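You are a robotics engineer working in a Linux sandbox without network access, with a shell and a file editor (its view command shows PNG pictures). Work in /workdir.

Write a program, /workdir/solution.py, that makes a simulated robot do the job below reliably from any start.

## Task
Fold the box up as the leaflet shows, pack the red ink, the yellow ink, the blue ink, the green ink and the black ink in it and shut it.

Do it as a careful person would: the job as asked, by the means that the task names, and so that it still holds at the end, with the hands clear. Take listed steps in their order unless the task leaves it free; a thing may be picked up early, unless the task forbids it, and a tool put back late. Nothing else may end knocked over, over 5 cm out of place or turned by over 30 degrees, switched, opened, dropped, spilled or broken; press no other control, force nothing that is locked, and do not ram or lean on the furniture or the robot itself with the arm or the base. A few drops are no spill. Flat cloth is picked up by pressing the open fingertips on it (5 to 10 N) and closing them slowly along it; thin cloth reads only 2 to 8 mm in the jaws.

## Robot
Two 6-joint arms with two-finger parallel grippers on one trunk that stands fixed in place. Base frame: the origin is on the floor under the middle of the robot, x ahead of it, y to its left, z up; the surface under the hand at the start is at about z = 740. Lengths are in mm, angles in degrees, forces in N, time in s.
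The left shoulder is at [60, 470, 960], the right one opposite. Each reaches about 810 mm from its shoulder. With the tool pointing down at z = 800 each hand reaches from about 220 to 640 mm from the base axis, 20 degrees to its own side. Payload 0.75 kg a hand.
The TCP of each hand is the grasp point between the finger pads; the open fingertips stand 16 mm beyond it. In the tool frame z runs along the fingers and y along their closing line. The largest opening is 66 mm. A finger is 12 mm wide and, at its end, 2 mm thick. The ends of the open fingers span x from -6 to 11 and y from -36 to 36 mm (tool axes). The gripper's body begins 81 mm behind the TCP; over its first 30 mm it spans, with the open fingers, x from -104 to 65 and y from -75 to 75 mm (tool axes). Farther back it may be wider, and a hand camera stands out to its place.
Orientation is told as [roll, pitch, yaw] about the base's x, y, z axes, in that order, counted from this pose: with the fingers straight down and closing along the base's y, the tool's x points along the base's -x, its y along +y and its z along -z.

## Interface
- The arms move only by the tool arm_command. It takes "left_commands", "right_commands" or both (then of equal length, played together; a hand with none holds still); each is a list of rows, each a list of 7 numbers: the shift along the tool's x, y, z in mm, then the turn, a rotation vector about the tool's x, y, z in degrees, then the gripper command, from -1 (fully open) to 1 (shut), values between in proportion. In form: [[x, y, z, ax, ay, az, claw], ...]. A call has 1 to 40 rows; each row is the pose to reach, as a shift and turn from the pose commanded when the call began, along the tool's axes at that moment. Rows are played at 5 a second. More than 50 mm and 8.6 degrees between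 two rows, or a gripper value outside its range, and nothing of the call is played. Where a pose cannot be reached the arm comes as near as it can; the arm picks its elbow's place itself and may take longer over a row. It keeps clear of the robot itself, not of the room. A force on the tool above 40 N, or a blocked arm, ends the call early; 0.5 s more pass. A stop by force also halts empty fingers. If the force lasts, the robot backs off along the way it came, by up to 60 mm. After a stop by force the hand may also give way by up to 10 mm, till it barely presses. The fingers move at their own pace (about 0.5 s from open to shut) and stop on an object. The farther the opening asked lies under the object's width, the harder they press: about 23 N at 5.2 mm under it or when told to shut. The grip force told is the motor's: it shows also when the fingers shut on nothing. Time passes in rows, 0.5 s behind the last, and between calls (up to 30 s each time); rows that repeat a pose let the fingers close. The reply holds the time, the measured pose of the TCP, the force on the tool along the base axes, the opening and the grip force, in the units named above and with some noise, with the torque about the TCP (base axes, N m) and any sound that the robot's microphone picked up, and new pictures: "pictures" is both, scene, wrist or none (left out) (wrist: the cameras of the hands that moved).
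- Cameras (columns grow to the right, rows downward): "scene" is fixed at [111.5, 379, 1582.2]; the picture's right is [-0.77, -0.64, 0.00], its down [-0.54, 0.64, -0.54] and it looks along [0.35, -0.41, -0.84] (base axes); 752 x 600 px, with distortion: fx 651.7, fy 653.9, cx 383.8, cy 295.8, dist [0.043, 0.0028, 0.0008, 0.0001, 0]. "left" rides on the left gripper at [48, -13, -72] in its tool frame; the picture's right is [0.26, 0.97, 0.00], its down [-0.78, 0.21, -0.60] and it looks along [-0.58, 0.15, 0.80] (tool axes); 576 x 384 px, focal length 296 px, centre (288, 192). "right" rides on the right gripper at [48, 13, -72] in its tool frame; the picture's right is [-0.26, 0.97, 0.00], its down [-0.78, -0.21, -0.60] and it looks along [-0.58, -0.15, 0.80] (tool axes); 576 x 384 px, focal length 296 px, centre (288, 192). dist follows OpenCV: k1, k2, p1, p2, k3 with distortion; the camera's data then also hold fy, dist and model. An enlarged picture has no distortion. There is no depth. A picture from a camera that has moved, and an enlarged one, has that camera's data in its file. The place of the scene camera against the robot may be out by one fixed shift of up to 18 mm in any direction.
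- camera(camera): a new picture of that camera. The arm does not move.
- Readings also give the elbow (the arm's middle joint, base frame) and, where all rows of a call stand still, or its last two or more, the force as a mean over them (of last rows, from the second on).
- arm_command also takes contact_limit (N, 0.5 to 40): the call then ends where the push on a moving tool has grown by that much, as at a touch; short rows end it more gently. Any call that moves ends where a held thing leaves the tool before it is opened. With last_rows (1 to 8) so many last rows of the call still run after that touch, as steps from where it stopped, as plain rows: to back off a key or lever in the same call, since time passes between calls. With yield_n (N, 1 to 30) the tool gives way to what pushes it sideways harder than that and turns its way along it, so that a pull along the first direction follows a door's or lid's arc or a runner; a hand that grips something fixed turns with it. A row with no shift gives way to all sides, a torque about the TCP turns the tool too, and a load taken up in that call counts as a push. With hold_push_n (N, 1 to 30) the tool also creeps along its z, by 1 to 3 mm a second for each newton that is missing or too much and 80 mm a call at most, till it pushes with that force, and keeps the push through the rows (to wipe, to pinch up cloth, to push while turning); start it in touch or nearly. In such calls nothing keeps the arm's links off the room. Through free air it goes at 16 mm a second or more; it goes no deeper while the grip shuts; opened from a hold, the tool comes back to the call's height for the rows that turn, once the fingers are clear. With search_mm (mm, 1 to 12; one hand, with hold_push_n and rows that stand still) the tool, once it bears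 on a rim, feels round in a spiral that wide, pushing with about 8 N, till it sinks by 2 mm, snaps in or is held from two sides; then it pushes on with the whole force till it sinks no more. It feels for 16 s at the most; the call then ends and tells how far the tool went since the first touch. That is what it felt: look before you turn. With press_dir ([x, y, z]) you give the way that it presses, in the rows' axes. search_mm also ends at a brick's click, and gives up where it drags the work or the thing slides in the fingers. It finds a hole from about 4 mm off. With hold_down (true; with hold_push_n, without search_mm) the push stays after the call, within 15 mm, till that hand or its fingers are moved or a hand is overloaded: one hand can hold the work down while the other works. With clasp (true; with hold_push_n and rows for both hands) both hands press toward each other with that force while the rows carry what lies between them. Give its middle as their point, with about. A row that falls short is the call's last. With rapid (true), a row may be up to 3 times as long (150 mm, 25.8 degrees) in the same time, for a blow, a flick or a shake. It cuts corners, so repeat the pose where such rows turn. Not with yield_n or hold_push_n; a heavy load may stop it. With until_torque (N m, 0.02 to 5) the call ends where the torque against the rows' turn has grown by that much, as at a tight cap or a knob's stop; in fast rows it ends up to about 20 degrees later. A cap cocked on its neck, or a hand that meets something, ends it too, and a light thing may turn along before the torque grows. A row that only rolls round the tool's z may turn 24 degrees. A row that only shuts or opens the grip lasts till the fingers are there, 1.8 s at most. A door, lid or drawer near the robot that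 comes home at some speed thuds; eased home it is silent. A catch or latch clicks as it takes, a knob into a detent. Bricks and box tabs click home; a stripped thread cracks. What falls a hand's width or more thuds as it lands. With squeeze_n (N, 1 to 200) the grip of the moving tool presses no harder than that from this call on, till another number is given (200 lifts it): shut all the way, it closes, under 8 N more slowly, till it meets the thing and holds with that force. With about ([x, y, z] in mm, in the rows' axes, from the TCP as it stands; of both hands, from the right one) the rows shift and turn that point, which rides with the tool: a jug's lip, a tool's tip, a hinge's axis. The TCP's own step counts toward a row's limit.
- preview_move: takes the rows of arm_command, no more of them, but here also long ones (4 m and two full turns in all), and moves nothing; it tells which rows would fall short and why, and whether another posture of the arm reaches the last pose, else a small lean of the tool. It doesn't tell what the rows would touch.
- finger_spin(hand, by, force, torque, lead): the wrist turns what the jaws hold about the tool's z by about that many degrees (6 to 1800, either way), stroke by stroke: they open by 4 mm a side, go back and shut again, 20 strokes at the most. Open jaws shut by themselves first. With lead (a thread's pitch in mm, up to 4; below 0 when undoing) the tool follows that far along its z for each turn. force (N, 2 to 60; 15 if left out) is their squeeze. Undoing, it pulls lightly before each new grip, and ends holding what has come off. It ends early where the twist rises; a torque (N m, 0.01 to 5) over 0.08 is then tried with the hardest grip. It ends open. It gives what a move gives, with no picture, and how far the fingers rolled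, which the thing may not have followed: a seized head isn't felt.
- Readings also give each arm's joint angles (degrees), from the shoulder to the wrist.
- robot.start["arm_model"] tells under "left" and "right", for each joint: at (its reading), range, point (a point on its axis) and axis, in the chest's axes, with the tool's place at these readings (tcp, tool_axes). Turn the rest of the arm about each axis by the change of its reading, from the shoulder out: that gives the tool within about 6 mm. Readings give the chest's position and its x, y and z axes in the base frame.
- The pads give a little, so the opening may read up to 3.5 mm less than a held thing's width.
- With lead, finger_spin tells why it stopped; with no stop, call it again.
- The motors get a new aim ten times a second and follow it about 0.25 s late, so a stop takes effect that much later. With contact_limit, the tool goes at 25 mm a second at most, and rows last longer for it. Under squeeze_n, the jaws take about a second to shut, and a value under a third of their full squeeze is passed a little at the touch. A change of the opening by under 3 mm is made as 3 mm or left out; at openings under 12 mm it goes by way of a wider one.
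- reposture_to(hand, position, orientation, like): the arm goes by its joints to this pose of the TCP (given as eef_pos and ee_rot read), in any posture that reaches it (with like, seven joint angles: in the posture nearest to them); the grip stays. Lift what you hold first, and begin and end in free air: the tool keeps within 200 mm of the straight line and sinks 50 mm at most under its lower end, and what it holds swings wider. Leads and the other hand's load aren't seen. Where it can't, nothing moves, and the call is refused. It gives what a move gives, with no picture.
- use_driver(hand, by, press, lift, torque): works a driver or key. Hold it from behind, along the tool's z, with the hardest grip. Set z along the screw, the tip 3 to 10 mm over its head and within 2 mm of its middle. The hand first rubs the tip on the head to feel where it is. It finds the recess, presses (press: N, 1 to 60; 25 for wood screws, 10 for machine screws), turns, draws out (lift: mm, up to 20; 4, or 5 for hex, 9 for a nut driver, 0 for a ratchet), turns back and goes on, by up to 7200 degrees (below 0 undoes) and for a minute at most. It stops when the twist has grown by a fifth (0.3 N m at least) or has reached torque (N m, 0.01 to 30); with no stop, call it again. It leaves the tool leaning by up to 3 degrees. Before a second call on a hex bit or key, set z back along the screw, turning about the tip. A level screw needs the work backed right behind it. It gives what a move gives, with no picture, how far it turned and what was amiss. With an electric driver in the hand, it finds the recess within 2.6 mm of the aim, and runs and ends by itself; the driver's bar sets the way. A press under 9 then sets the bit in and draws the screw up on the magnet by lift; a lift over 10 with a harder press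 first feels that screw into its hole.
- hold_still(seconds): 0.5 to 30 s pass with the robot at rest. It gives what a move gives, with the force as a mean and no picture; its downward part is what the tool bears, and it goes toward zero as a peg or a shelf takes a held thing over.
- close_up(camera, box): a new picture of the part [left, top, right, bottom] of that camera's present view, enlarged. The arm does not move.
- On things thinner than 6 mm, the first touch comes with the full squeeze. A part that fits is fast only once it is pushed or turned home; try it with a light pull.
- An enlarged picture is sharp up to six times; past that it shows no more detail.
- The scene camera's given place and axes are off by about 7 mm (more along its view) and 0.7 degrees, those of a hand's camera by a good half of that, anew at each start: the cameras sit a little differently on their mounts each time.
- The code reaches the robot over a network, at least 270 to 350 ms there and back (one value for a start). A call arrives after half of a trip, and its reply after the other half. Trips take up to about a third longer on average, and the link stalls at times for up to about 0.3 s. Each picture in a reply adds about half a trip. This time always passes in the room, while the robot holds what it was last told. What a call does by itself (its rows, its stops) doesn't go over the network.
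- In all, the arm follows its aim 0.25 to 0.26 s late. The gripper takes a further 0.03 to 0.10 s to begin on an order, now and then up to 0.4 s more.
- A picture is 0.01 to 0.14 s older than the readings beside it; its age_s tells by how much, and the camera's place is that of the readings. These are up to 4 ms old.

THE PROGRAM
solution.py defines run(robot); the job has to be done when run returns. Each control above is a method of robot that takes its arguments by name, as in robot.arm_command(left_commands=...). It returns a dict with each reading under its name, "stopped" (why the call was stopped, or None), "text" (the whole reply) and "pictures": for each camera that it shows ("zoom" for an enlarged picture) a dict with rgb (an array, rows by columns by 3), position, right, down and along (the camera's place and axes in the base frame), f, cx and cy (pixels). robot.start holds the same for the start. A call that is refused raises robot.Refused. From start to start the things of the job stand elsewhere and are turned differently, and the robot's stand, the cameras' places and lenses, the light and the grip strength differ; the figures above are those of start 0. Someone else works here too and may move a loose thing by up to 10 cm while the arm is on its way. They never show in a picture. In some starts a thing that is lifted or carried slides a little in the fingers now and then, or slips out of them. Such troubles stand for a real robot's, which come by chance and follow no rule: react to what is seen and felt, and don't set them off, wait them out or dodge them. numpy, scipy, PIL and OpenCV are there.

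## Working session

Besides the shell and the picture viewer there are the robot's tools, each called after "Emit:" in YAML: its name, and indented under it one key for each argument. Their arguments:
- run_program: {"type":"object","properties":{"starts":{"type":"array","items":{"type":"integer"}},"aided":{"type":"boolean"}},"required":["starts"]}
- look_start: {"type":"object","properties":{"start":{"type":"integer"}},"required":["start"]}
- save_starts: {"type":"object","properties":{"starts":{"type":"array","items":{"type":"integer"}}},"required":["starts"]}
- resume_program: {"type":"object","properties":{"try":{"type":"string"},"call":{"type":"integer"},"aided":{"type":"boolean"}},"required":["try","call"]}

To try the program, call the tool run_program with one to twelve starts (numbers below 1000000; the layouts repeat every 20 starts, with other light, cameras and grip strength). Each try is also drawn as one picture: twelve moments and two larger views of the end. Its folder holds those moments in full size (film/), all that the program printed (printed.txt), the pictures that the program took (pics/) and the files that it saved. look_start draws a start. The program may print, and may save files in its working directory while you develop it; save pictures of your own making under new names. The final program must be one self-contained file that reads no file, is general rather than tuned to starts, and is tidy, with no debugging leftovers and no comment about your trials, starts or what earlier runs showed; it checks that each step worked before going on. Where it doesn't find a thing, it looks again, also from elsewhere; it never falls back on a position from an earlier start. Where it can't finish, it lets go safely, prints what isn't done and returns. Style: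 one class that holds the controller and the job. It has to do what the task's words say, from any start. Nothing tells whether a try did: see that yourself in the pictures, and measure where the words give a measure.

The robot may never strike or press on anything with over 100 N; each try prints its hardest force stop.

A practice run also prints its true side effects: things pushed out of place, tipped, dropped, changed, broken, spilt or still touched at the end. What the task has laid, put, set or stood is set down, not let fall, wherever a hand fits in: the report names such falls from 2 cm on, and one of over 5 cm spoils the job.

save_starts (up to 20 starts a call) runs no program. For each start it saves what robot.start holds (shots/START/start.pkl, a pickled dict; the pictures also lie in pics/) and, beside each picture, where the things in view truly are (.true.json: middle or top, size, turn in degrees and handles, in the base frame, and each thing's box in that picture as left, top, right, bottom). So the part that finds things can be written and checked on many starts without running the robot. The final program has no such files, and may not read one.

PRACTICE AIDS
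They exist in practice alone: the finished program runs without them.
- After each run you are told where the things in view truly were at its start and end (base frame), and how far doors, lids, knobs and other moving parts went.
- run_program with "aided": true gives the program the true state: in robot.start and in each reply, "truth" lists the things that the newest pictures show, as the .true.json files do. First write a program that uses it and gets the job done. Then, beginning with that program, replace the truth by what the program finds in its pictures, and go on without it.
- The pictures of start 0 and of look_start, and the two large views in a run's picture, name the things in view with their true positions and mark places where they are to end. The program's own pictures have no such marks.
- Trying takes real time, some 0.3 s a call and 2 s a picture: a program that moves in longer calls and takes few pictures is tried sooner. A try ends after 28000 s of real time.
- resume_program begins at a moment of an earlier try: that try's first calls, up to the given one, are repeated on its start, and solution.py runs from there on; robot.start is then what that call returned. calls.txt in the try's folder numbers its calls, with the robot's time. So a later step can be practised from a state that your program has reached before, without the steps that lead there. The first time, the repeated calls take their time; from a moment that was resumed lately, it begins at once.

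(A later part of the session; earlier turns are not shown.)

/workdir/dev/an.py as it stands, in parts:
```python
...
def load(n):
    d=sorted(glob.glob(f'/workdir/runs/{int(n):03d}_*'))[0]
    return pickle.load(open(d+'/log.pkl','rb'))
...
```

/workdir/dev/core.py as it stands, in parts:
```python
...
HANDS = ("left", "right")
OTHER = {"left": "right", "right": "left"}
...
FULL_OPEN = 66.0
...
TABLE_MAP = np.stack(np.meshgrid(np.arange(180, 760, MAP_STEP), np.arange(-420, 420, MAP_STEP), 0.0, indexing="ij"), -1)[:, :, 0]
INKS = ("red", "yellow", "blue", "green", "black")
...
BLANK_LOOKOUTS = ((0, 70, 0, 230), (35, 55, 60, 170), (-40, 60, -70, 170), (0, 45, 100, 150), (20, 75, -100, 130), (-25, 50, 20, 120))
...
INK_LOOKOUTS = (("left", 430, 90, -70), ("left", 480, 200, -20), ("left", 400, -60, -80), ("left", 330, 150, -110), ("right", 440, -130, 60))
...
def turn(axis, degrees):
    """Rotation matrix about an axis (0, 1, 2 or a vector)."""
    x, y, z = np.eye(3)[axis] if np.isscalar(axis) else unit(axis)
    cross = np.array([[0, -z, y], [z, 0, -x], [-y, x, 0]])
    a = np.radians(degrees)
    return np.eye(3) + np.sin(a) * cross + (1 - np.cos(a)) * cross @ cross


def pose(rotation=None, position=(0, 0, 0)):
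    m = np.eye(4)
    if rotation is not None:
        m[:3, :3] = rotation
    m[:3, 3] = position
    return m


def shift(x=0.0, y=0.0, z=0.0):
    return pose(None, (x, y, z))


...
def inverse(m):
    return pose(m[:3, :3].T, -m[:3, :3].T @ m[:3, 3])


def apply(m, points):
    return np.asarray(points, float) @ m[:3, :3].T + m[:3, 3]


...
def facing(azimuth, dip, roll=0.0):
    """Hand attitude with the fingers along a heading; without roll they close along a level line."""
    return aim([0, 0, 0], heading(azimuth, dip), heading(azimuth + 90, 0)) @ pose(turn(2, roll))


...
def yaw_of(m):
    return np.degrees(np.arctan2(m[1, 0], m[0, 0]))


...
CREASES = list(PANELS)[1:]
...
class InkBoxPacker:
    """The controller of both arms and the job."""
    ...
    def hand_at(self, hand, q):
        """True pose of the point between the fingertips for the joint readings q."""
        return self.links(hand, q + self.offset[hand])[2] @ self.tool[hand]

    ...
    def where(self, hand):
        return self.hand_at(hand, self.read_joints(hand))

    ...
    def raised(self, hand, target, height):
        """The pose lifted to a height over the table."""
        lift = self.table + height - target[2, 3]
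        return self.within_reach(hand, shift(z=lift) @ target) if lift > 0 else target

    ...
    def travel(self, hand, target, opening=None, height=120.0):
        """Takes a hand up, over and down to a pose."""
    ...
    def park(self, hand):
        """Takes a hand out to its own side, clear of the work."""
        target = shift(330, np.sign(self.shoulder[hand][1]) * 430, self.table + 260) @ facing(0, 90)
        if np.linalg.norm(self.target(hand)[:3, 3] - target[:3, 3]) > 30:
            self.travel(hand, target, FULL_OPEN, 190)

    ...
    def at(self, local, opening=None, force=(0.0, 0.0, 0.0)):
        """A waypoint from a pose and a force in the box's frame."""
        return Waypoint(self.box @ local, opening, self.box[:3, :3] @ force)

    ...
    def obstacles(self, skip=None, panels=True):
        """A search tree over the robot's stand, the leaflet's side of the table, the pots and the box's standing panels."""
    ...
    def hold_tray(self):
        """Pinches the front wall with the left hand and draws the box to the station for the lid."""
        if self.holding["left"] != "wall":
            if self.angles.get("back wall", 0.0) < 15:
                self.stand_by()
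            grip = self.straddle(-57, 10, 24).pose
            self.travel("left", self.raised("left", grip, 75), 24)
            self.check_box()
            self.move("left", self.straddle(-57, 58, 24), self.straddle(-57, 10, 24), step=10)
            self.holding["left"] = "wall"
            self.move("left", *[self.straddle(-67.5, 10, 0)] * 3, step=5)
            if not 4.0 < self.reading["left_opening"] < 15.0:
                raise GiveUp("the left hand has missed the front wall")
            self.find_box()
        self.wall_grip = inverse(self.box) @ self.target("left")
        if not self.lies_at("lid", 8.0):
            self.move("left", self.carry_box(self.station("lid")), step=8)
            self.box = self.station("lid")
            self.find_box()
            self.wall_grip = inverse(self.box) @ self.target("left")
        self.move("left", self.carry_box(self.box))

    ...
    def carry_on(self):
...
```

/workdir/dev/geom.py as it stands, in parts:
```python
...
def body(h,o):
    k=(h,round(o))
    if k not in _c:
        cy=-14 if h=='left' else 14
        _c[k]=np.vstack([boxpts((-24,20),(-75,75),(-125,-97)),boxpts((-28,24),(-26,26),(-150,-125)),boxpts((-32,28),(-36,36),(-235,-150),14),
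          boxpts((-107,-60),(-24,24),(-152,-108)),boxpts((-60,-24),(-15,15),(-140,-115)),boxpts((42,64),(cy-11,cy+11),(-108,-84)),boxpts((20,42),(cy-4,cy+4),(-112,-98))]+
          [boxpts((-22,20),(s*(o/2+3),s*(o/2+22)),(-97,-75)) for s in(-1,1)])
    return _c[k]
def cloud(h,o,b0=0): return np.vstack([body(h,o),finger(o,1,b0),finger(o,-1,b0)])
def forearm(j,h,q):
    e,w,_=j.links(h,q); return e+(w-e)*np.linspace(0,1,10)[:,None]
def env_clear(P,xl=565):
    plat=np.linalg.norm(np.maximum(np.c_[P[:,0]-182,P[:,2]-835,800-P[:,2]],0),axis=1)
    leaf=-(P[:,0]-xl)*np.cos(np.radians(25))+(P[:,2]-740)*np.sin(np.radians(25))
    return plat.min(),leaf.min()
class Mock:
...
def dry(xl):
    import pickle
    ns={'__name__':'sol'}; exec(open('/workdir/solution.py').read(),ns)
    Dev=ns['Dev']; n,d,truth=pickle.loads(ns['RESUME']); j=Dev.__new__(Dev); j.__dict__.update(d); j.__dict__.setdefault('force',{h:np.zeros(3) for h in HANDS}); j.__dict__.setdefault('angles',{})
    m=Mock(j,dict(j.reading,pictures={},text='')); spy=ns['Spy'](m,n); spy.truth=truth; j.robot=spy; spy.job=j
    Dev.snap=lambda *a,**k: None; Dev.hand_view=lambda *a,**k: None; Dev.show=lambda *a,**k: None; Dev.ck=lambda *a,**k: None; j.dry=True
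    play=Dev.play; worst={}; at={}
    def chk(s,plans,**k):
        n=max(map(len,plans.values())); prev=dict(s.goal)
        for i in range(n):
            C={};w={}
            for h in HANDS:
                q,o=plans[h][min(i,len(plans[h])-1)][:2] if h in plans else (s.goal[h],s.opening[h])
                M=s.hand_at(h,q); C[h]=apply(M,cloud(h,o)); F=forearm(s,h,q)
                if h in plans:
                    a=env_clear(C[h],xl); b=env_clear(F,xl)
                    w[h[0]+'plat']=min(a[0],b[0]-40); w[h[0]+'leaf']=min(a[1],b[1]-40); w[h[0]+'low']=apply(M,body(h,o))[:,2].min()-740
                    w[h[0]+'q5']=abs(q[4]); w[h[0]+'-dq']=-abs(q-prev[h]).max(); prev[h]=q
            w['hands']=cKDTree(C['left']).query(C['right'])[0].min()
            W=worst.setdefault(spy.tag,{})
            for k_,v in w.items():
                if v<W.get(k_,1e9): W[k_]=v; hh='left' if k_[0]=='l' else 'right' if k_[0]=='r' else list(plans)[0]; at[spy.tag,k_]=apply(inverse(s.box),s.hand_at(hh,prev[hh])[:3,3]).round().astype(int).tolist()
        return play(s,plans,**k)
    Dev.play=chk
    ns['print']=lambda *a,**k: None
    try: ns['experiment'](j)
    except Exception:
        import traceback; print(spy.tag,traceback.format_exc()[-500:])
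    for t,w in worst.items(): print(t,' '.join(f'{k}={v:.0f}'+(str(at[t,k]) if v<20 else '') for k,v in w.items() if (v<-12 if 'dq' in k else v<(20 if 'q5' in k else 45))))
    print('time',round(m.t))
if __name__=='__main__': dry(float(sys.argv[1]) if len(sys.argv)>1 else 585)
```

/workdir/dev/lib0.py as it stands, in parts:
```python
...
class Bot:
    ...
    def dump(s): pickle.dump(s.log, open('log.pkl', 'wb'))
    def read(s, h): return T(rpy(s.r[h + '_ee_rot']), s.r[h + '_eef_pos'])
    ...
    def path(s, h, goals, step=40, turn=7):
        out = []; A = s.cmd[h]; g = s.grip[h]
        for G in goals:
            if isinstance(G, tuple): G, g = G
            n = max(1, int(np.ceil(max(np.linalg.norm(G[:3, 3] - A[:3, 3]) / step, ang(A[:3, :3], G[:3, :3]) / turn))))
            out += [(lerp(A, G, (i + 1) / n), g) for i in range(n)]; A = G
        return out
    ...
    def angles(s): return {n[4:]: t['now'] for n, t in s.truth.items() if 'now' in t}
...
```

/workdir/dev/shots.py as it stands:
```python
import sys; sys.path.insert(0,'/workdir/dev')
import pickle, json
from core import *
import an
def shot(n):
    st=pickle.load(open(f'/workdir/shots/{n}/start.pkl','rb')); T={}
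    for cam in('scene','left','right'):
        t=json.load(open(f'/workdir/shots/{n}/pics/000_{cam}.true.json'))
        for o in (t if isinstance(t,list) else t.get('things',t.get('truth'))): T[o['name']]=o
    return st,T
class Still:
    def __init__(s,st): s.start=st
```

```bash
            return self.on_panel("flap", {"flap": angle, "back wall": wall}, [0, 294 - depth], [0, -1], opening)

        start = self.pinch_panel("flap", point)
        self.move("right", *[point(a, 0) for a in np.linspace(10, top, 13) if a > start])
        self.trace("right", "top")
        self.wait(SETTING_TIME + 5)
        self.move("right", *[point(a, 0, wall=w) for a, w in np.linspace((top - 10, 22), (72, 45), 5)])
        self.move("right", point(72, 24, wall=45), point(72, 24, wall=45), point(72, 24, -40, 45), step=16)
        self.angles["flap"] = 70.0
        self.find_box("back wall", "flap")
EOF
cat > parts/70_pack.py <<'EOF'

    # ---------------------------------------------------------------- moving the inks

    def pot_grips(self, hand, spot, tree, opening):
        """For each lean of the hand, the roomiest pose that holds a pot standing on `spot`, and its room."""
        shape, grips = hand_shape(opening), {}
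        outward = np.degrees(np.arctan2(*(spot - self.shoulder[hand])[1::-1]))
        for lean in (0, 10, 20, 30, 40):
            for swivel in range(-90, 91, 10):
                grip = shift(*spot + 7 * UP) @ facing(outward + swivel, 90 - lean)
                if self.at_ease(hand, grip) and self.at_ease(hand, shift(z=65) @ grip):
                    room = min(tree.query(apply(grip, shape), distance_upper_bound=12)[0].min(), 10.0) - 0.02 * abs(swivel) - 0.06 * lean
                    if room > grips.get(lean, (-9,))[0]:
                        grips[lean] = room, grip
        return grips

    def plan_carry(self, colour, goal, hands):
        """The room, the hand and the two poses that are best for taking a pot to a goal; None if no hand reaches both."""
        tree, options = self.obstacles(colour), []
        for hand in hands:
            take, put = self.pot_grips(hand, self.inks[colour], tree, FULL_OPEN - 6), self.pot_grips(hand, goal, tree, 50.0)
            options += [(min(take[lean][0], put[lean][0]) - 3.0 * (hand == "right"), hand, take[lean][1], put[lean][1]) for lean in take if lean in put]
        return max(options, key=lambda option: option[0], default=None)

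    def has_pot(self, hand):
        return 30.0 < self.reading[hand + "_opening"] < 47.0

    def set_down(self, hand, put):
        self.move(hand, shift(z=18) @ put, step=14)
        self.move(hand, put, step=7)
        self.grip(hand, 50, 3)
        self.move(hand, shift(z=30) @ put, self.rise(hand, 75), step=14)

    def look_at_pot(self, hand, colour, grip):
        """Looks at a pot from above its grip, and from elsewhere if it is not there. Tells how far it was from its known place."""
        known = self.inks[colour]
        self.travel(hand, self.raised(hand, grip @ shift(z=-75), 75), FULL_OPEN, 80)
        self.wait(0.5)
        if colour not in self.note_inks([self.hand_view(hand)]):
            self.survey_inks([colour])
            return np.inf
        return np.linalg.norm(self.inks[colour] - known)

    def carry(self, colour, goal, hands=HANDS):
        """Takes a pot to a goal, low over the table."""
        for _ in range(3):
            plan = self.plan_carry(colour, goal, hands)
            if plan is None:
                raise OutOfReach(f"no hand reaches both the {colour} ink and its place")
            _, hand, take, put = plan
            self.log("carry", colour, hand, round(plan[0], 1), take[:3, 3], put[:3, 3], take[:3, 2])
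            self.park(OTHER[hand])
            if self.look_at_pot(hand, colour, take) < 10.0:
                break
        else:
            raise GiveUp(f"the {colour} ink is not where it was seen")
        take[:2, 3] = self.inks[colour][:2]
        high = 62.0 if self.in_box(goal) or self.in_box(take[:3, 3]) else 34.0
        over = lambda m, z: pose(m[:3, :3], [*m[:2, 3], self.table + 7 + z])
        self.move(hand, over(take, high), over(take, 30), take, step=12)
        self.grip(hand, 0, 5)
        self.trace(hand, "took")
        try:
            if not self.has_pot(hand):
                raise GiveUp(f"the {colour} ink was missed")
            way = np.linalg.norm(put[:2, 3] - take[:2, 3])
            climb = [over(take, 34), over(blend(take, put, max(0.0, 1 - 190.0 / way)), 34), over(blend(take, put, max(0.0, 1 - 150.0 / way)), high)]
            self.move(hand, *climb, over(put, high), step=16)
            if not self.has_pot(hand):
                raise GiveUp(f"the {colour} ink has slipped")
            self.set_down(hand, put)
        except GiveUp:
            if self.has_pot(hand):
                self.move(hand, self.rise(hand, 7 + high), over(take, high), step=14)
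                self.set_down(hand, take)
            raise
        self.inks[colour] = goal
        self.look_at_pot(hand, colour, put)

    def room_map(self):
        """For each place on the table map, how far a pot there would stand from where the box and the fingers must go."""
        def distance(shapes):
            zone = np.ones(TABLE_MAP.shape[:2], np.uint8)
            for box, outline in shapes:
                cells = (apply(box, np.c_[outline, 0 * outline[:, 0]]) - TABLE_MAP[0, 0])[:, 1::-1] / MAP_STEP
                cv2.fillPoly(zone, [np.round(cells).astype(np.int32)], 0)
            return MAP_STEP * cv2.distanceTransform(zone, cv2.DIST_L2, 5) - POT_RADIUS

        stations = [(self.station(name), PANELS["floor"][3] if name in ("roll", "lid") else OUTLINE) for name in STATIONS]
        return np.minimum(distance(stations) - 24.0, distance([(blend(self.box, stations[0][0], s), OUTLINE) for s in np.linspace(0, 1, 9)]) - 3.0)

    def in_the_way(self, colour):
        """Whether a pot stands where the box is to be folded, or where the left hand could not pack it from."""
        spot = self.inks[colour]
        row, column = np.clip((spot - TABLE_MAP[0, 0])[:2] / MAP_STEP, 0, np.array(self.bare.shape) - 1).astype(int)
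        return self.room_map()[row, column] < 0 or np.linalg.norm((spot - self.shoulder["left"])[:2]) > 690

    def put_aside(self, colour):
        """Moves a pot to a bare place on the table, out of the way."""
        free = (cv2.distanceTransform(self.bare, cv2.DIST_L2, 5) * MAP_STEP > POT_RADIUS + 9) & (self.room_map() > 6)
        places = TABLE_MAP[free & (TABLE_MAP[..., 0] > 240) & (TABLE_MAP[..., 0] < 570) & (TABLE_MAP[..., 1] > 0)] + self.table * UP
        spacing = cKDTree([spot for other, spot in self.inks.items() if other != colour]).query(places)[0]
        cost = np.linalg.norm(places - self.inks[colour], axis=1) + 0.3 * np.abs(places[:, 1] - 110) + 8.0 * np.maximum(72 - spacing, 0)
        cost[spacing < 50] = np.inf
        while np.isfinite(cost).any():
            place = places[cost.argmin()]
            if self.plan_carry(colour, place, HANDS):
                return self.carry(colour, place)
            cost[np.linalg.norm(places - place, axis=1) < 40] = np.inf
        raise GiveUp(f"there is no free place for the {colour} ink")

    def pack(self, colour):
        """Puts a pot on its seat in the box."""
        if self.holding["left"]:
            self.park("right")
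            self.hold_tray()
            self.let_go("left")
            self.travel("left", self.box @ shift(0, -70, 130) @ facing(90, 65), FULL_OPEN)
        self.find_box()
        seat = apply(self.box, [*SEATS[INKS.index(colour)], CARD])
        self.carry(colour, seat)
        self.log("packed", colour, self.inks[colour] - seat)
        if np.linalg.norm(self.inks[colour] - seat) < 8.0:
            self.packed.add(colour)
EOF
cat > parts/75_shut.py <<'EOF'

    # ---------------------------------------------------------------- shutting

    def behind_lid(self, wall, lid, gap=0.0, push=0.0, radius=None):
        """A waypoint with the right hand's upper fingertip on the lid's outside, for the creases' angles."""
        usual, dip, opening = [np.interp(wall + lid, [42, 96, 154], row) for row in ((116, 75, 48), (22, 35, 47), (36, 60, 64))]
        panel = panel_poses({"back wall": wall, "lid": lid})["lid"]
        tip = apply(panel, [0, 119.5 + (radius or usual), -gap - 1.0])
        return self.at(shift(*tip) @ facing(270, dip, 90) @ shift(y=-opening / 2), opening, push * panel[:3, 2])

    def on_flap(self, wall, lid, flap, gap=0.0, push=0.0):
        """A waypoint with the left hand's fingertips on the flap's outside."""
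        panel = panel_poses({"back wall": wall, "lid": lid, "flap": flap})["flap"]
        return self.at(shift(*apply(panel, [0, 277.0, -gap - 2.0])) @ facing(90, 36, 0), 50.0, (0, push, 0))

    def shut(self):
        """Pushes the lid over with the right hand, while the left backs the box and then tucks the flap in."""
        backing = lambda y, z: self.at(shift(0, y, z) @ facing(90, 36, 0), 50.0)
        if not self.lies_at("lid", 20.0):
            self.hold_tray()
        self.travel("left", backing(-95, 50).pose, 50.0)
        wall, lid = self.angles["back wall"], self.angles["lid"]
        start = self.behind_lid(wall, lid, 16, radius=170)
        self.travel("right", start.pose, start.opening)
        self.check_box()
        self.move("left", backing(-88, 38), backing(-76.5, 38), step=8)
        self.move("right", self.behind_lid(wall, lid, 10), self.behind_lid(wall + 6, lid), step=12)
        upright = max(lid, 8.0)
        self.move("right", *[self.behind_lid(*w) for w in np.linspace((min(wall + 12, 88), lid), (88, upright), 8)], step=16)
        self.trace("right", "up")
        self.move("right", *[self.behind_lid(88, a, 0, 3) for a in np.linspace(upright, 66, 6)[1:]], step=8)
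        self.trace("right", "ajar")
        self.angles.update({"back wall": 87.0, "lid": 64.0})
        self.find_box()
        wall, lid, flap = [self.angles[name] for name in ("back wall", "lid", "flap")]
        self.move("left", backing(-100, 50), backing(-105, 90), self.on_flap(wall, lid, flap, 16), self.on_flap(wall, lid, flap, 2), step=14)
        self.trace("left", "at flap")
        for lower, bend in ((lid + 2, 90), (lid + 5, 108), (80, 104)):
            self.play({"left": self.plan("left", [self.on_flap(wall, lower, bend, 0, 5)], 4),
                       "right": self.plan("right", [self.behind_lid(88, 66 + lower - lid, 0, 3)], 4)})
            self.trace("left", f"tuck {lower:.0f} {bend}")
        self.move("left", backing(-100, 85), step=10)
        self.trace("left", "off")
        self.move("right", self.behind_lid(88, 90, 0, 9), step=4)
        self.trace("right", "down")
        self.wait(5)
        self.move("right", self.behind_lid(88, 90, 15), self.rise("right", 140))
        self.move("left", backing(-130, 130))
        self.wait(3)
        self.angles.update({"back wall": 88.0, "lid": 92.0, "flap": 88.0})
        self.find_box("lid")
EOF
cat > parts/90_job.py <<'EOF'

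    # ---------------------------------------------------------------- the job

    def open_steps(self):
        """The steps that are still to do, in the leaflet's order: what each is, and the method and arguments that do it."""
        angle = lambda name: self.angles.get(name, 0.0)
        if not self.set_creases:
            if angle("front wall") < 10:
                yield from ((f"put the {colour} ink aside", self.put_aside, colour) for colour in INKS if self.in_the_way(colour))
                yield from ((f"stand the {SIDES[side]} side up", self.fold_side, side) for side in (-1, 1) if angle(SIDES[side] + " side") < 60)
                for side in (1, -1):
                    yield from ((f"fold the {SIDES[side]} {ENDS[end]} ear in", self.fold_ear, side, end)
                                for end in (side, -side) if angle(f"{SIDES[side]} {ENDS[end]} ear") < 70)
                    if angle(SIDES[side] + " side") < 77:
                        yield f"straighten the {SIDES[side]} side", self.nudge_side, side
            if angle("front wall") < 33:
                yield "raise the front wall", self.raise_front
            yield "roll the front wall in till it clicks", self.roll_front
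        wings = [side for side in (1, -1) if angle(SIDES[side] + " wing") < 72]
        if angle("back wall") < (36 if wings else 20):
            yield "raise the back wall", self.raise_lid
        yield from ((f"fold the {SIDES[side]} wing in", self.fold_wing, side) for side in wings)
        if angle("flap") < 55:
            yield "fold the flap", self.fold_flap
        yield from ((f"pack the {colour} ink", self.pack, colour) for colour in INKS if colour not in self.packed)
        if angle("back wall") + angle("lid") < 174:
            yield "shut the lid", self.shut

    def free_hands(self):
        """Opens both hands a little and lifts them off whatever they touch."""
        for hand in HANDS:
            for opening in (26.0, 45.0, FULL_OPEN):
                try:
                    self.move(hand, self.target(hand))
                    self.grip(hand, max(opening, self.opening[hand], self.reading[hand + "_opening"] + 8), 4)
                    self.move(hand, self.rise(hand, 150), step=12)
                    self.anchor(hand)
                    break
                except (GiveUp, self.robot.Refused):
                    continue
            self.holding[hand] = None

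    def take_stock(self):
        """Finds the box, its creases and the pots again after a step went wrong."""
        self.free_hands()
        for hand in HANDS:
            self.park(hand)
        loose = [name for name in CREASES if name in self.angles and name not in self.set_creases]
        for hand, y in (("left", -150), ("right", 200)):
            self.travel(hand, self.within_reach(hand, self.box @ shift(0, y, 260) @ facing(90 * np.sign(-y), 55)), FULL_OPEN)
        self.find_box(*loose)
        self.note_inks([self.hand_view("left"), self.scene_view()])

    def work(self):
        for hand in HANDS:
            self.anchor(hand)
            self.park(hand)
        self.calibrate()
        self.survey_inks()
        self.carry_on()

    def carry_on(self):
        tries, troubled = Counter(), False
        while True:
            what, method, *arguments = ("find the box again", self.take_stock) if troubled else next(self.open_steps(), (None, None))
            if what is None:
                return
            tries[what] += 1
            if tries[what] > (25 if troubled else 5):
                raise GiveUp(f"could not {what}")
            self.begin(what)
            try:
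                method(*arguments)
                troubled = False
            except (GiveUp, self.robot.Refused) as trouble:
                print(f"Trying to {what}: {trouble}")
                troubled = True

    def run(self):
        try:
            self.work()
        except (GiveUp, self.robot.Refused) as reason:
            left = [step[0] for step in self.open_steps()] if len(self.inks) == len(INKS) else ["the whole job"]
            print(f"Stopped: {reason}. Not done: {'; '.join(left)}.")
        self.free_hands()
EOF
sed -i 's/^from collections import namedtuple/from collections import Counter, namedtuple/' parts/00_head.py
cat > tail.py <<'EOF'


def run(robot):
    InkBoxPacker(robot).run()
EOF
python build.py; python -c "import core"
```

```text
(no output)
```

```bash
cd /workdir/dev; df -h /workdir | tail -1; cp harness.py harness_v1.py; cat > harness.py <<'EOF'


import pickle, traceback, time, os
np.set_printoptions(precision=1, suppress=True, linewidth=250)
NAMES = {'box front wall': 'front wall', 'box wall top': 'wall top', 'box inner wall': 'inner wall', 'box back wall': 'back wall', 'box lid': 'lid', 'box lid flap': 'flap'}
for a, b in (('right', 'near'), ('left', 'far')):
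    NAMES.update({f'box {a} side': f'{b} side', f'box {a} front ear': f'{b} front ear', f'box {a} back ear': f'{b} back ear', f'box {a} lid wing': f'{b} wing'})
SHORT = {n: ''.join(w[0] for w in n.split()) for n in CREASES}; SHORT.update({'lid': 'lid', 'flap': 'flap', 'near wing': 'nW', 'far wing': 'fW'})
class Spy:
    def __init__(s, robot, n0=0):
        s._r = robot; s.start = robot.start; s.Refused = robot.Refused; s.n = n0; s.log = []; s.fits = []; s.truth = {}; s.tag = ''; s.job = None; s.shown = {}; s.npic = 0
        s.note('start', {}, robot.start)
    def note(s, name, kw, r):
        for t in r.get('truth', []) or []: s.truth[t['name']] = dict(t, n=s.n)
        if name != 'start':
            for c, p in (r.get('pictures') or {}).items(): p['index'] = s.npic; p['n'] = s.n; s.npic += 1
        e = {k: v for k, v in r.items() if k != 'text'}; e['pictures'] = {c: {k: v for k, v in p.items() if k != 'rgb'} for c, p in (r.get('pictures') or {}).items()}
        extra = [l[:110] for l in r['text'].split('\n') if not l.startswith(('time_s', 'left_', 'right_', 'chest', 'left joints', 'right joints')) and 'times; it has' not in l and not l.startswith('stops so far')]
        if extra and name not in ('start', 'camera', 'close_up'): print('   !', s.n, extra)
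        e.update(tag=s.tag, call=name, n=s.n, extra=extra)
        j = s.job
        if j is not None: e.update(state=pickle.dumps({k: v for k, v in j.__dict__.items() if k not in ('robot', 'bare', 'reading', 'scene')}))
        s.log.append(e)
    def __getattr__(s, name):
        f = getattr(s._r, name)
        def call(**kw):
            r = f(**kw); s.n += 1; s.note(name, kw, r); return r
        return call
class Dev(InkBoxPacker):
    dry = False; fix = np.eye(4)
    def ck(s, name=None):
        if s.dry: return
        d = {k: v for k, v in s.__dict__.items() if k != 'robot'}; d['reading'] = {k: v for k, v in s.reading.items() if k != 'pictures'}
        d['bare'] = np.packbits(s.bare)
        pickle.dump((s.robot.n, d, s.robot.truth), open(f'ck_{name or s.robot.n}.pkl', 'wb'))
    def begin(s, what):
        s.robot.tag = what; s.ck(); print('==', s.robot.n, 't%.0f' % s.reading['time_s'], what)
        if STOP and what.startswith(STOP): raise KeyboardInterrupt
    def log(s, *a):
        print('  ', s.robot.n, *a)
    def true_box(s):
        b = s.robot.truth['box']; return s.fix @ pose(turn(2, b['yaw']), [*b['centre'][:2], 740])
    def true_angles(s): return {NAMES[k]: t['now'] for k, t in s.robot.truth.items() if k in NAMES}
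    def ang(s):
        out = []
        for n, a in s.true_angles().items():
            if abs(a - s.robot.shown.get(n, 0)) >= 2.5: out.append(f"{SHORT[n]}={a:.0f}"); s.robot.shown[n] = a
        return ' '.join(out)
    def trace(s, hand, note, frame=np.eye(4), attitude=np.eye(4)):
        if s.dry: return
        aided = 'box' in s.robot.truth
        B = s.true_box() if aided else s.box; W = inverse(frame) @ inverse(B) @ s.where(hand) @ inverse(attitude); d = inverse(s.box) @ B
        print('  ', s.robot.n, note, W[:3, 3].round().astype(int), 'F', ((B @ frame)[:3, :3].T @ s.reading[hand + '_force']).round().astype(int), s.ang(), 'd(%.0f %.0f %.0f)' % (d[0, 3], d[1, 3], yaw_of(d)),
              'op%.0f/%.0f' % (s.reading[hand + '_opening'], s.reading[hand + '_finger_force']) if s.opening[hand] < 65 else '')
    def fit_box(s, views, box, angles, creases):
        out = InkBoxPacker.fit_box(s, views, box, angles, creases)
        if not getattr(s, 'noted', False):
            s.robot.fits.append(dict(n=s.robot.n, tag=s.robot.tag, views=[{k: v for k, v in w.items() if k not in ('rgb', 'level', 'clues')} for w in views], box=box, angles=dict(angles), creases=creases,
                set_creases=set(s.set_creases), out=out, truth=(s.true_box(), s.true_angles()) if 'box' in s.robot.truth else None))
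        s.noted = True
        return out
    def log_box(s, box, angles, share, names):
        s.noted = False; text = ' '.join(f"{SHORT[n]}:{angles.get(n, 0):.0f}" for n in names); bad = False
        if 'box' in s.robot.truth:
            d = inverse(s.true_box()) @ box; A = s.true_angles(); bad = np.linalg.norm(d[:2, 3]) > 5 or abs(yaw_of(d)) > 2.5
            wrong = {n: angles.get(n, 0) - a for n, a in A.items() if abs(angles.get(n, 0) - a) > (5 if n in names or n == 'back wall' else 10)}
            bad |= any(abs(e) > 12 for e in wrong.values())
            text += ' e(%.0f %.0f %.0f) ' % (d[0, 3], d[1, 3], yaw_of(d)) + ' '.join(f"{SHORT[n]}{e:+.0f}" for n, e in wrong.items()) + ' | ' + s.ang() + (' tilt %d' % s.robot.truth['box']['tilt'] if s.robot.truth['box']['tilt'] else '')
        print('  ', s.robot.n, 'VISION' if bad else 'see', 'q%.2f' % share, '(%.0f %.0f %.0f)' % (box[0, 3], box[1, 3], yaw_of(box) % 360), text)
    def calibrate(s):
        InkBoxPacker.calibrate(s); s.noted = False
        if 'box' in s.robot.truth: s.fix = shift(*(s.box[:3, 3] - s.true_box()[:3, 3])); print('fix', s.fix[:3, 3], 'yaw %.1f' % yaw_of(inverse(s.true_box()) @ s.box))
    def note_inks(s, views):
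        seen = InkBoxPacker.note_inks(s, views); T = s.robot.truth
        print('  ', s.robot.n, 'inks', ' '.join(c + str(s.inks[c][:2].round().astype(int)) + ('e%.0f' % np.linalg.norm((s.inks[c] - apply(s.fix, T[c + ' ink']['centre']))[:2]) if c + ' ink' in T else '') for c in INKS if c in seen))
        return seen
def revive(robot, blob):
    n, d, truth = pickle.loads(blob)
    spy = Spy(robot, n); job = Dev.__new__(Dev); job.__dict__.update(d); job.robot = spy; spy.truth = dict(truth, **spy.truth)
    job.bare = np.unpackbits(job.bare)[:TABLE_MAP[..., 0].size].reshape(TABLE_MAP.shape[:2])
    return job
def run(robot):
    job = revive(robot, RESUME) if RESUME else Dev(Spy(robot))
    job.robot.job = job
    try: experiment(job)
    except KeyboardInterrupt: pass
    except Exception: print(traceback.format_exc()[-1500:])
    finally:
        pickle.dump((job.robot.log, job.robot.fits), open('log.pkl', 'wb')); job.ck('end'); print('END t%.0f' % job.reading['time_s'], job.robot.n)
STOP = None
def experiment(s):
    if RESUME: s.work = s.carry_on
    s.run()
EOF
cat > build.py <<'EOF'
"""build.py [final | dev | EXP.py [RUNDIR CKNAME]]"""
import sys,glob,pickle,os,re
os.chdir('/workdir/dev')
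core=''.join(open(f).read() for f in sorted(glob.glob('parts/*.py')))
open('core.py','w').write(core)
if len(sys.argv)>1 and sys.argv[1]=='final':
    lines=[l for l in core.split('\n') if not re.match(r'\s*self\.(trace|log|log_box|begin|ck)\(',l)]
    open('../solution.py','w').write('\n'.join(lines)+open('tail.py').read())
elif len(sys.argv)>1:
    res=None
    if len(sys.argv)>2:
        r,st=(sys.argv[2].split('_')+['*'])[:2]
        d=sorted(glob.glob(f'/workdir/runs/{int(r):03d}_start{st}'))[0]; name=sys.argv[3]
        if os.path.exists(f'{d}/ck_{name}.pkl'): res=open(f'{d}/ck_{name}.pkl','rb').read()
        else:
            _,D,_=pickle.load(open(f'{d}/ck_end.pkl','rb')); L=pickle.load(open(d+'/log.pkl','rb'))[0]; n=int(name); T={}
            for e in L:
                if e['n']<=n:
                    for t in e.get('truth') or []: T[t['name']]=dict(t,n=e['n'])
                    if 'left_eef_pos' in e: D['reading']={k:v for k,v in e.items() if k not in('pictures','truth','state')}
                    if 'state' in e: D.update(pickle.loads(e['state']))
            res=pickle.dumps((n,D,T))
        print('resume',os.path.basename(d),'call',pickle.loads(res)[0])
    open('../solution.py','w').write(core+open('harness.py').read()+f'\nRESUME={res!r}\n'+('' if sys.argv[1]=='dev' else open(sys.argv[1]).read()))
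EOF
cat > dry.py <<'EOF'
import sys; sys.path.insert(0,'/workdir/dev')
import shots, geom
from geom import cloud, body, forearm, Mock
from core import *
ns={'__name__':'sol','RESUME':None}; exec(open('/workdir/dev/core.py').read()+open('/workdir/dev/harness.py').read(),ns); Dev=ns['Dev']
NOM={'side':82,'ear':84,'front wall':46,'back wall':44,'wing':85,'flap':70,'lid':93}
def dry(n,verbose=False,until=None):
    st,T=shots.shot(n); m=Mock(None,st); spy=ns['Spy'](m); j=Dev(spy); m.j=j; j.dry=True; worst={}; at={}; out=[]
    ns['print']=(lambda *a,**k: out.append(' '.join(map(str,a))))
    j.box=pose(turn(2,T['box']['yaw']),[*T['box']['centre'][:2],740])
    inks={c:np.array([*T[c+' ink']['centre'][:2],740.]) for c in INKS if c+' ink' in T}
    for k,c in enumerate(INKS): inks.setdefault(c,np.array([250.+60*k,max(p[1] for p in inks.values())+0,740]))
    j.inks=inks; X,Y=TABLE_MAP[...,0],TABLE_MAP[...,1]; j.bare=((X>250)&(X<600)&(Y<max(105,max(p[1] for p in inks.values())+30))).astype(np.uint8)
    def find_box(*names):
        m.t+=5
        for k in names:
            if k=='back wall' and 'flap' in names: j.angles[k]=30
            elif k=='front wall' and j.clicks: j.angles[k]=90
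            else: j.angles[k]=next(v for w,v in NOM.items() if k.endswith(w))
        return 0
    j.find_box=find_box; j.look_at_pot=lambda hand,c,grip:(j.travel(hand, j.raised(hand, grip @ shift(z=-75), 75), FULL_OPEN, 80),0)[1]; j.has_pot=lambda h:True
    rep=m.reply
    def reply():
        r=rep()
        if j.holding['left']=='wall': r['left_opening']=9; r['text']='heard: click'
        return r
    m.reply=reply
    def view_blank(hand,*a):
        j.hand_view=lambda h:{}; j.fit_camera=lambda *a:(0,0,0); Dev.view_blank(j,hand,*a)
    play=Dev.play; cache={}
    def chk(plans,**k):
        N=max(map(len,plans.values())); prev=dict(j.goal); free=sys._getframe(1).f_code.co_name=='swing'
        key=(j.box.tobytes(),str(j.angles),str(j.inks))
        if key not in cache:
            saved=j.inks; j.inks={}; cache.clear(); cache[key]=j.obstacles(); j.inks=saved
        for i in range(0,N):
            C={};w={}
            for h in HANDS:
                q,o=plans[h][min(i,len(plans[h])-1)][:2] if h in plans else (j.goal[h],j.opening[h])
                M=j.hand_at(h,q); C[h]=apply(M,cloud(h,o)); F=forearm(j,h,q)
                if h in plans:
                    a=geom.env_clear(C[h],585); b=geom.env_clear(F,585)
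                    w[h[0]+'plat']=min(a[0],b[0]-40)+10; w[h[0]+'leaf']=min(geom.env_clear(np.vstack([C[h][C[h][:,1]<40],[[0,0,900]]]),585)[1],b[1]-40)+15; B=apply(M,body(h,o)); w[h[0]+'low']=B[:,2].min()-740+5
                    z=C[h][(C[h][:,1]>25)]; 
                    if len(z) and not spy.tag.startswith(('put','pack','fold the f','raise the b','fold the near w','shut')): w[h[0]+'pots']=z[:,2].min()-761+14
                    w[h[0]+'q5']=abs(q[4])+8; w[h[0]+'dq']=35-abs(q-prev[h]).max(); prev[h]=q
                    if free: w[h[0]+'free']=cache[key].query(C[h],distance_upper_bound=40)[0].min()+5
            w['hands']=cKDTree(C['left']).query(C['right'],distance_upper_bound=50)[0].min()
            W=worst.setdefault(spy.tag,{})
            for k_,v in w.items():
                if v<W.get(k_,1e9): W[k_]=v; hh='left' if k_[0]=='l' else 'right' if k_[0]=='r' else list(plans)[0]; at[spy.tag,k_]=apply(inverse(j.box),j.hand_at(hh,prev[hh])[:3,3]).round().astype(int).tolist()
        return play(j,plans,**k)
    j.play=chk; ns['STOP']=until; j.take_stock=lambda: (_ for _ in ()).throw(KeyboardInterrupt)
    try:
        spy.tag='cal'
        for h in HANDS: j.park(h)
        for h in HANDS:
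            for l in BLANK_LOOKOUTS: view_blank(h,*l)
            j.park(h)
        spy.tag='survey'
        for hand,x,y,az in INK_LOOKOUTS: j.park(OTHER[hand]); j.travel(hand,pose(None,[x,y,970.])@facing(az,65),FULL_OPEN)
        j.carry_on()
    except KeyboardInterrupt: pass
    except Exception:
        import traceback; print(spy.tag,traceback.format_exc()[-600:])
    print('#',n,'time',round(m.t),[l for l in out if 'Trying' in l],[l.split('carry')[1][:70] for l in out if 'carry' in l and float(l.split()[4])<4])
    if verbose: print('\n'.join(out))
    for t,w in worst.items():
        s=' '.join(f'{k}={v:.0f}'+str(at[t,k]).replace(' ','') for k,v in w.items() if v<20)
        if s: print('   ',t,s)
if __name__=='__main__':
    for n in eval(sys.argv[1]): dry(n,'v' in sys.argv[2:],next((a[2:] for a in sys.argv[2:] if a.startswith('u=')),None))
EOF
python build.py; time python dry.py [11] v
```

```text
/dev/vda        252G  3.3G   78G   5% /
cal ne 58, in dry
    for l in BLANK_LOOKOUTS: view_blank(h,*l)
                             ~~~~~~~~~~^^^^^^
  File "/workdir/dev/dry.py", line 29, in view_blank
    j.hand_view=lambda h:{}; j.fit_camera=lambda *a:(0,0,0); Dev.view_blank(j,hand,*a)
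                                                             ~~~~~~~~~~~~~~^^^^^^^^^^^
  File "<string>", line 688, in view_blank
  File "<string>", line 448, in swing
  File "<string>", line 397, in plan_swing
  File "<string>", line 415, in posture
  File "<string>", line 351, in joints_for
sol.OutOfReach: the left hand cannot reach [265. -39. 846.]

# 11 time 20 [] []
   ! 1 ['']
   ! 2 ['']
   ! 3 ['']
   ! 4 ['']
   ! 5 ['']
   ! 6 ['']
   ! 7 ['']
   ! 8 ['']
real	0m1.142s
user	0m1.021s
sys	0m0.131s
```

```bash
cd /workdir/dev; ls; wc -l parts/*; cat build.py; cat dry.py
```

```text
an.py
build.py
con.py
core.py
data11.py
dry.py
e1.py
e2.py
geom.py
harness.py
harness_v1.py
lib0.py
model.py
o1.py
o2.py
o3.py
o4.py
opt.py
parts
parts_v1
sag.py
sag2.py
sag3.py
sag4.py
sag5.py
shots.py
t_ink.py
t_ink2.py
t_track.py
tail.py
top.py
x1.py
x2.py
x3.py
x4.py
x5.py
x6.py
x7.py
x8.py
x9.py
xl.py
xlid.py
  165 parts/00_head.py
  111 parts/05_blank.py
  227 parts/10_arm.py
   77 parts/20_cam.py
  141 parts/30_calib.py
  134 parts/40_track.py
   87 parts/45_inks.py
  103 parts/50_hold.py
  161 parts/60_fold.py
  103 parts/65_lid.py
  124 parts/70_pack.py
   51 parts/75_shut.py
   85 parts/90_job.py
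 1569 total
"""build.py [final | dev | EXP.py [RUNDIR CKNAME]]"""
import sys,glob,pickle,os,re
os.chdir('/workdir/dev')
core=''.join(open(f).read() for f in sorted(glob.glob('parts/*.py')))
open('core.py','w').write(core)
if len(sys.argv)>1 and sys.argv[1]=='final':
    lines=[l for l in core.split('\n') if not re.match(r'\s*self\.(trace|log|log_box|begin|ck)\(',l)]
    open('../solution.py','w').write('\n'.join(lines)+open('tail.py').read())
elif len(sys.argv)>1:
    res=None
    if len(sys.argv)>2:
        r,st=(sys.argv[2].split('_')+['*'])[:2]
        d=sorted(glob.glob(f'/workdir/runs/{int(r):03d}_start{st}'))[0]; name=sys.argv[3]
        if os.path.exists(f'{d}/ck_{name}.pkl'): res=open(f'{d}/ck_{name}.pkl','rb').read()
        else:
            _,D,_=pickle.load(open(f'{d}/ck_end.pkl','rb')); L=pickle.load(open(d+'/log.pkl','rb'))[0]; n=int(name); T={}
            for e in L:
                if e['n']<=n:
                    for t in e.get('truth') or []: T[t['name']]=dict(t,n=e['n'])
                    if 'left_eef_pos' in e: D['reading']={k:v for k,v in e.items() if k not in('pictures','truth','state')}
                    if 'state' in e: D.update(pickle.loads(e['state']))
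            res=pickle.dumps((n,D,T))
        print('resume',os.path.basename(d),'call',pickle.loads(res)[0])
    open('../solution.py','w').write(core+open('harness.py').read()+f'\nRESUME={res!r}\n'+('' if sys.argv[1]=='dev' else open(sys.argv[1]).read()))
import sys; sys.path.insert(0,'/workdir/dev')
import shots, geom
from geom import cloud, body, forearm, Mock
from core import *
ns={'__name__':'sol','RESUME':None}; exec(open('/workdir/dev/core.py').read()+open('/workdir/dev/harness.py').read(),ns); Dev=ns['Dev']
NOM={'side':82,'ear':84,'front wall':46,'back wall':44,'wing':85,'flap':70,'lid':93}
def dry(n,verbose=False,until=None):
    st,T=shots.shot(n); m=Mock(None,st); spy=ns['Spy'](m); j=Dev(spy); m.j=j; j.dry=True; worst={}; at={}; out=[]
    ns['print']=(lambda *a,**k: out.append(' '.join(map(str,a))))
    j.box=pose(turn(2,T['box']['yaw']),[*T['box']['centre'][:2],740])
    inks={c:np.array([*T[c+' ink']['centre'][:2],740.]) for c in INKS if c+' ink' in T}
    for k,c in enumerate(INKS): inks.setdefault(c,np.array([250.+60*k,max(p[1] for p in inks.values())+0,740]))
    j.inks=inks; X,Y=TABLE_MAP[...,0],TABLE_MAP[...,1]; j.bare=((X>250)&(X<600)&(Y<max(105,max(p[1] for p in inks.values())+30))).astype(np.uint8)
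    def find_box(*names):
        m.t+=5
        for k in names:
            if k=='back wall' and 'flap' in names: j.angles[k]=30
            elif k=='front wall' and j.clicks: j.angles[k]=90
            else: j.angles[k]=next(v for w,v in NOM.items() if k.endswith(w))
        return 0
    j.find_box=find_box; j.look_at_pot=lambda hand,c,grip:(j.travel(hand, j.raised(hand, grip @ shift(z=-75), 75), FULL_OPEN, 80),0)[1]; j.has_pot=lambda h:True
    rep=m.reply
    def reply():
        r=rep()
        if j.holding['left']=='wall': r['left_opening']=9; r['text']='heard: click'
        return r
    m.reply=reply
    def view_blank(hand,*a):
        j.hand_view=lambda h:{}; j.fit_camera=lambda *a:(0,0,0); Dev.view_blank(j,hand,*a)
    play=Dev.play; cache={}
    def chk(plans,**k):
        N=max(map(len,plans.values())); prev=dict(j.goal); free=sys._getframe(1).f_code.co_name=='swing'
        key=(j.box.tobytes(),str(j.angles),str(j.inks))
        if key not in cache:
            saved=j.inks; j.inks={}; cache.clear(); cache[key]=j.obstacles(); j.inks=saved
        for i in range(0,N):
            C={};w={}
            for h in HANDS:
                q,o=plans[h][min(i,len(plans[h])-1)][:2] if h in plans else (j.goal[h],j.opening[h])
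                M=j.hand_at(h,q); C[h]=apply(M,cloud(h,o)); F=forearm(j,h,q)
                if h in plans:
                    a=geom.env_clear(C[h],585); b=geom.env_clear(F,585)
                    w[h[0]+'plat']=min(a[0],b[0]-40)+10; w[h[0]+'leaf']=min(geom.env_clear(np.vstack([C[h][C[h][:,1]<40],[[0,0,900]]]),585)[1],b[1]-40)+15; B=apply(M,body(h,o)); w[h[0]+'low']=B[:,2].min()-740+5
                    z=C[h][(C[h][:,1]>25)]; 
                    if len(z) and not spy.tag.startswith(('put','pack','fold the f','raise the b','fold the near w','shut')): w[h[0]+'pots']=z[:,2].min()-761+14
                    w[h[0]+'q5']=abs(q[4])+8; w[h[0]+'dq']=35-abs(q-prev[h]).max(); prev[h]=q
                    if free: w[h[0]+'free']=cache[key].query(C[h],distance_upper_bound=40)[0].min()+5
            w['hands']=cKDTree(C['left']).query(C['right'],distance_upper_bound=50)[0].min()
            W=worst.setdefault(spy.tag,{})
            for k_,v in w.items():
                if v<W.get(k_,1e9): W[k_]=v; hh='left' if k_[0]=='l' else 'right' if k_[0]=='r' else list(plans)[0]; at[spy.tag,k_]=apply(inverse(j.box),j.hand_at(hh,prev[hh])[:3,3]).round().astype(int).tolist()
        return play(j,plans,**k)
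    j.play=chk; ns['STOP']=until; j.take_stock=lambda: (_ for _ in ()).throw(KeyboardInterrupt)
    try:
        spy.tag='cal'
        for h in HANDS: j.park(h)
        for h in HANDS:
            for l in BLANK_LOOKOUTS: view_blank(h,*l)
            j.park(h)
        spy.tag='survey'
        for hand,x,y,az in INK_LOOKOUTS: j.park(OTHER[hand]); j.travel(hand,pose(None,[x,y,970.])@facing(az,65),FULL_OPEN)
        j.carry_on()
    except KeyboardInterrupt: pass
    except Exception:
        import traceback; print(spy.tag,traceback.format_exc()[-600:])
    print('#',n,'time',round(m.t),[l for l in out if 'Trying' in l],[l.split('carry')[1][:70] for l in out if 'carry' in l and float(l.split()[4])<4])
    if verbose: print('\n'.join(out))
    for t,w in worst.items():
        s=' '.join(f'{k}={v:.0f}'+str(at[t,k]).replace(' ','') for k,v in w.items() if v<20)
        if s: print('   ',t,s)
if __name__=='__main__':
    for n in eval(sys.argv[1]): dry(n,'v' in sys.argv[2:],next((a[2:] for a in sys.argv[2:] if a.startswith('u=')),None))
```

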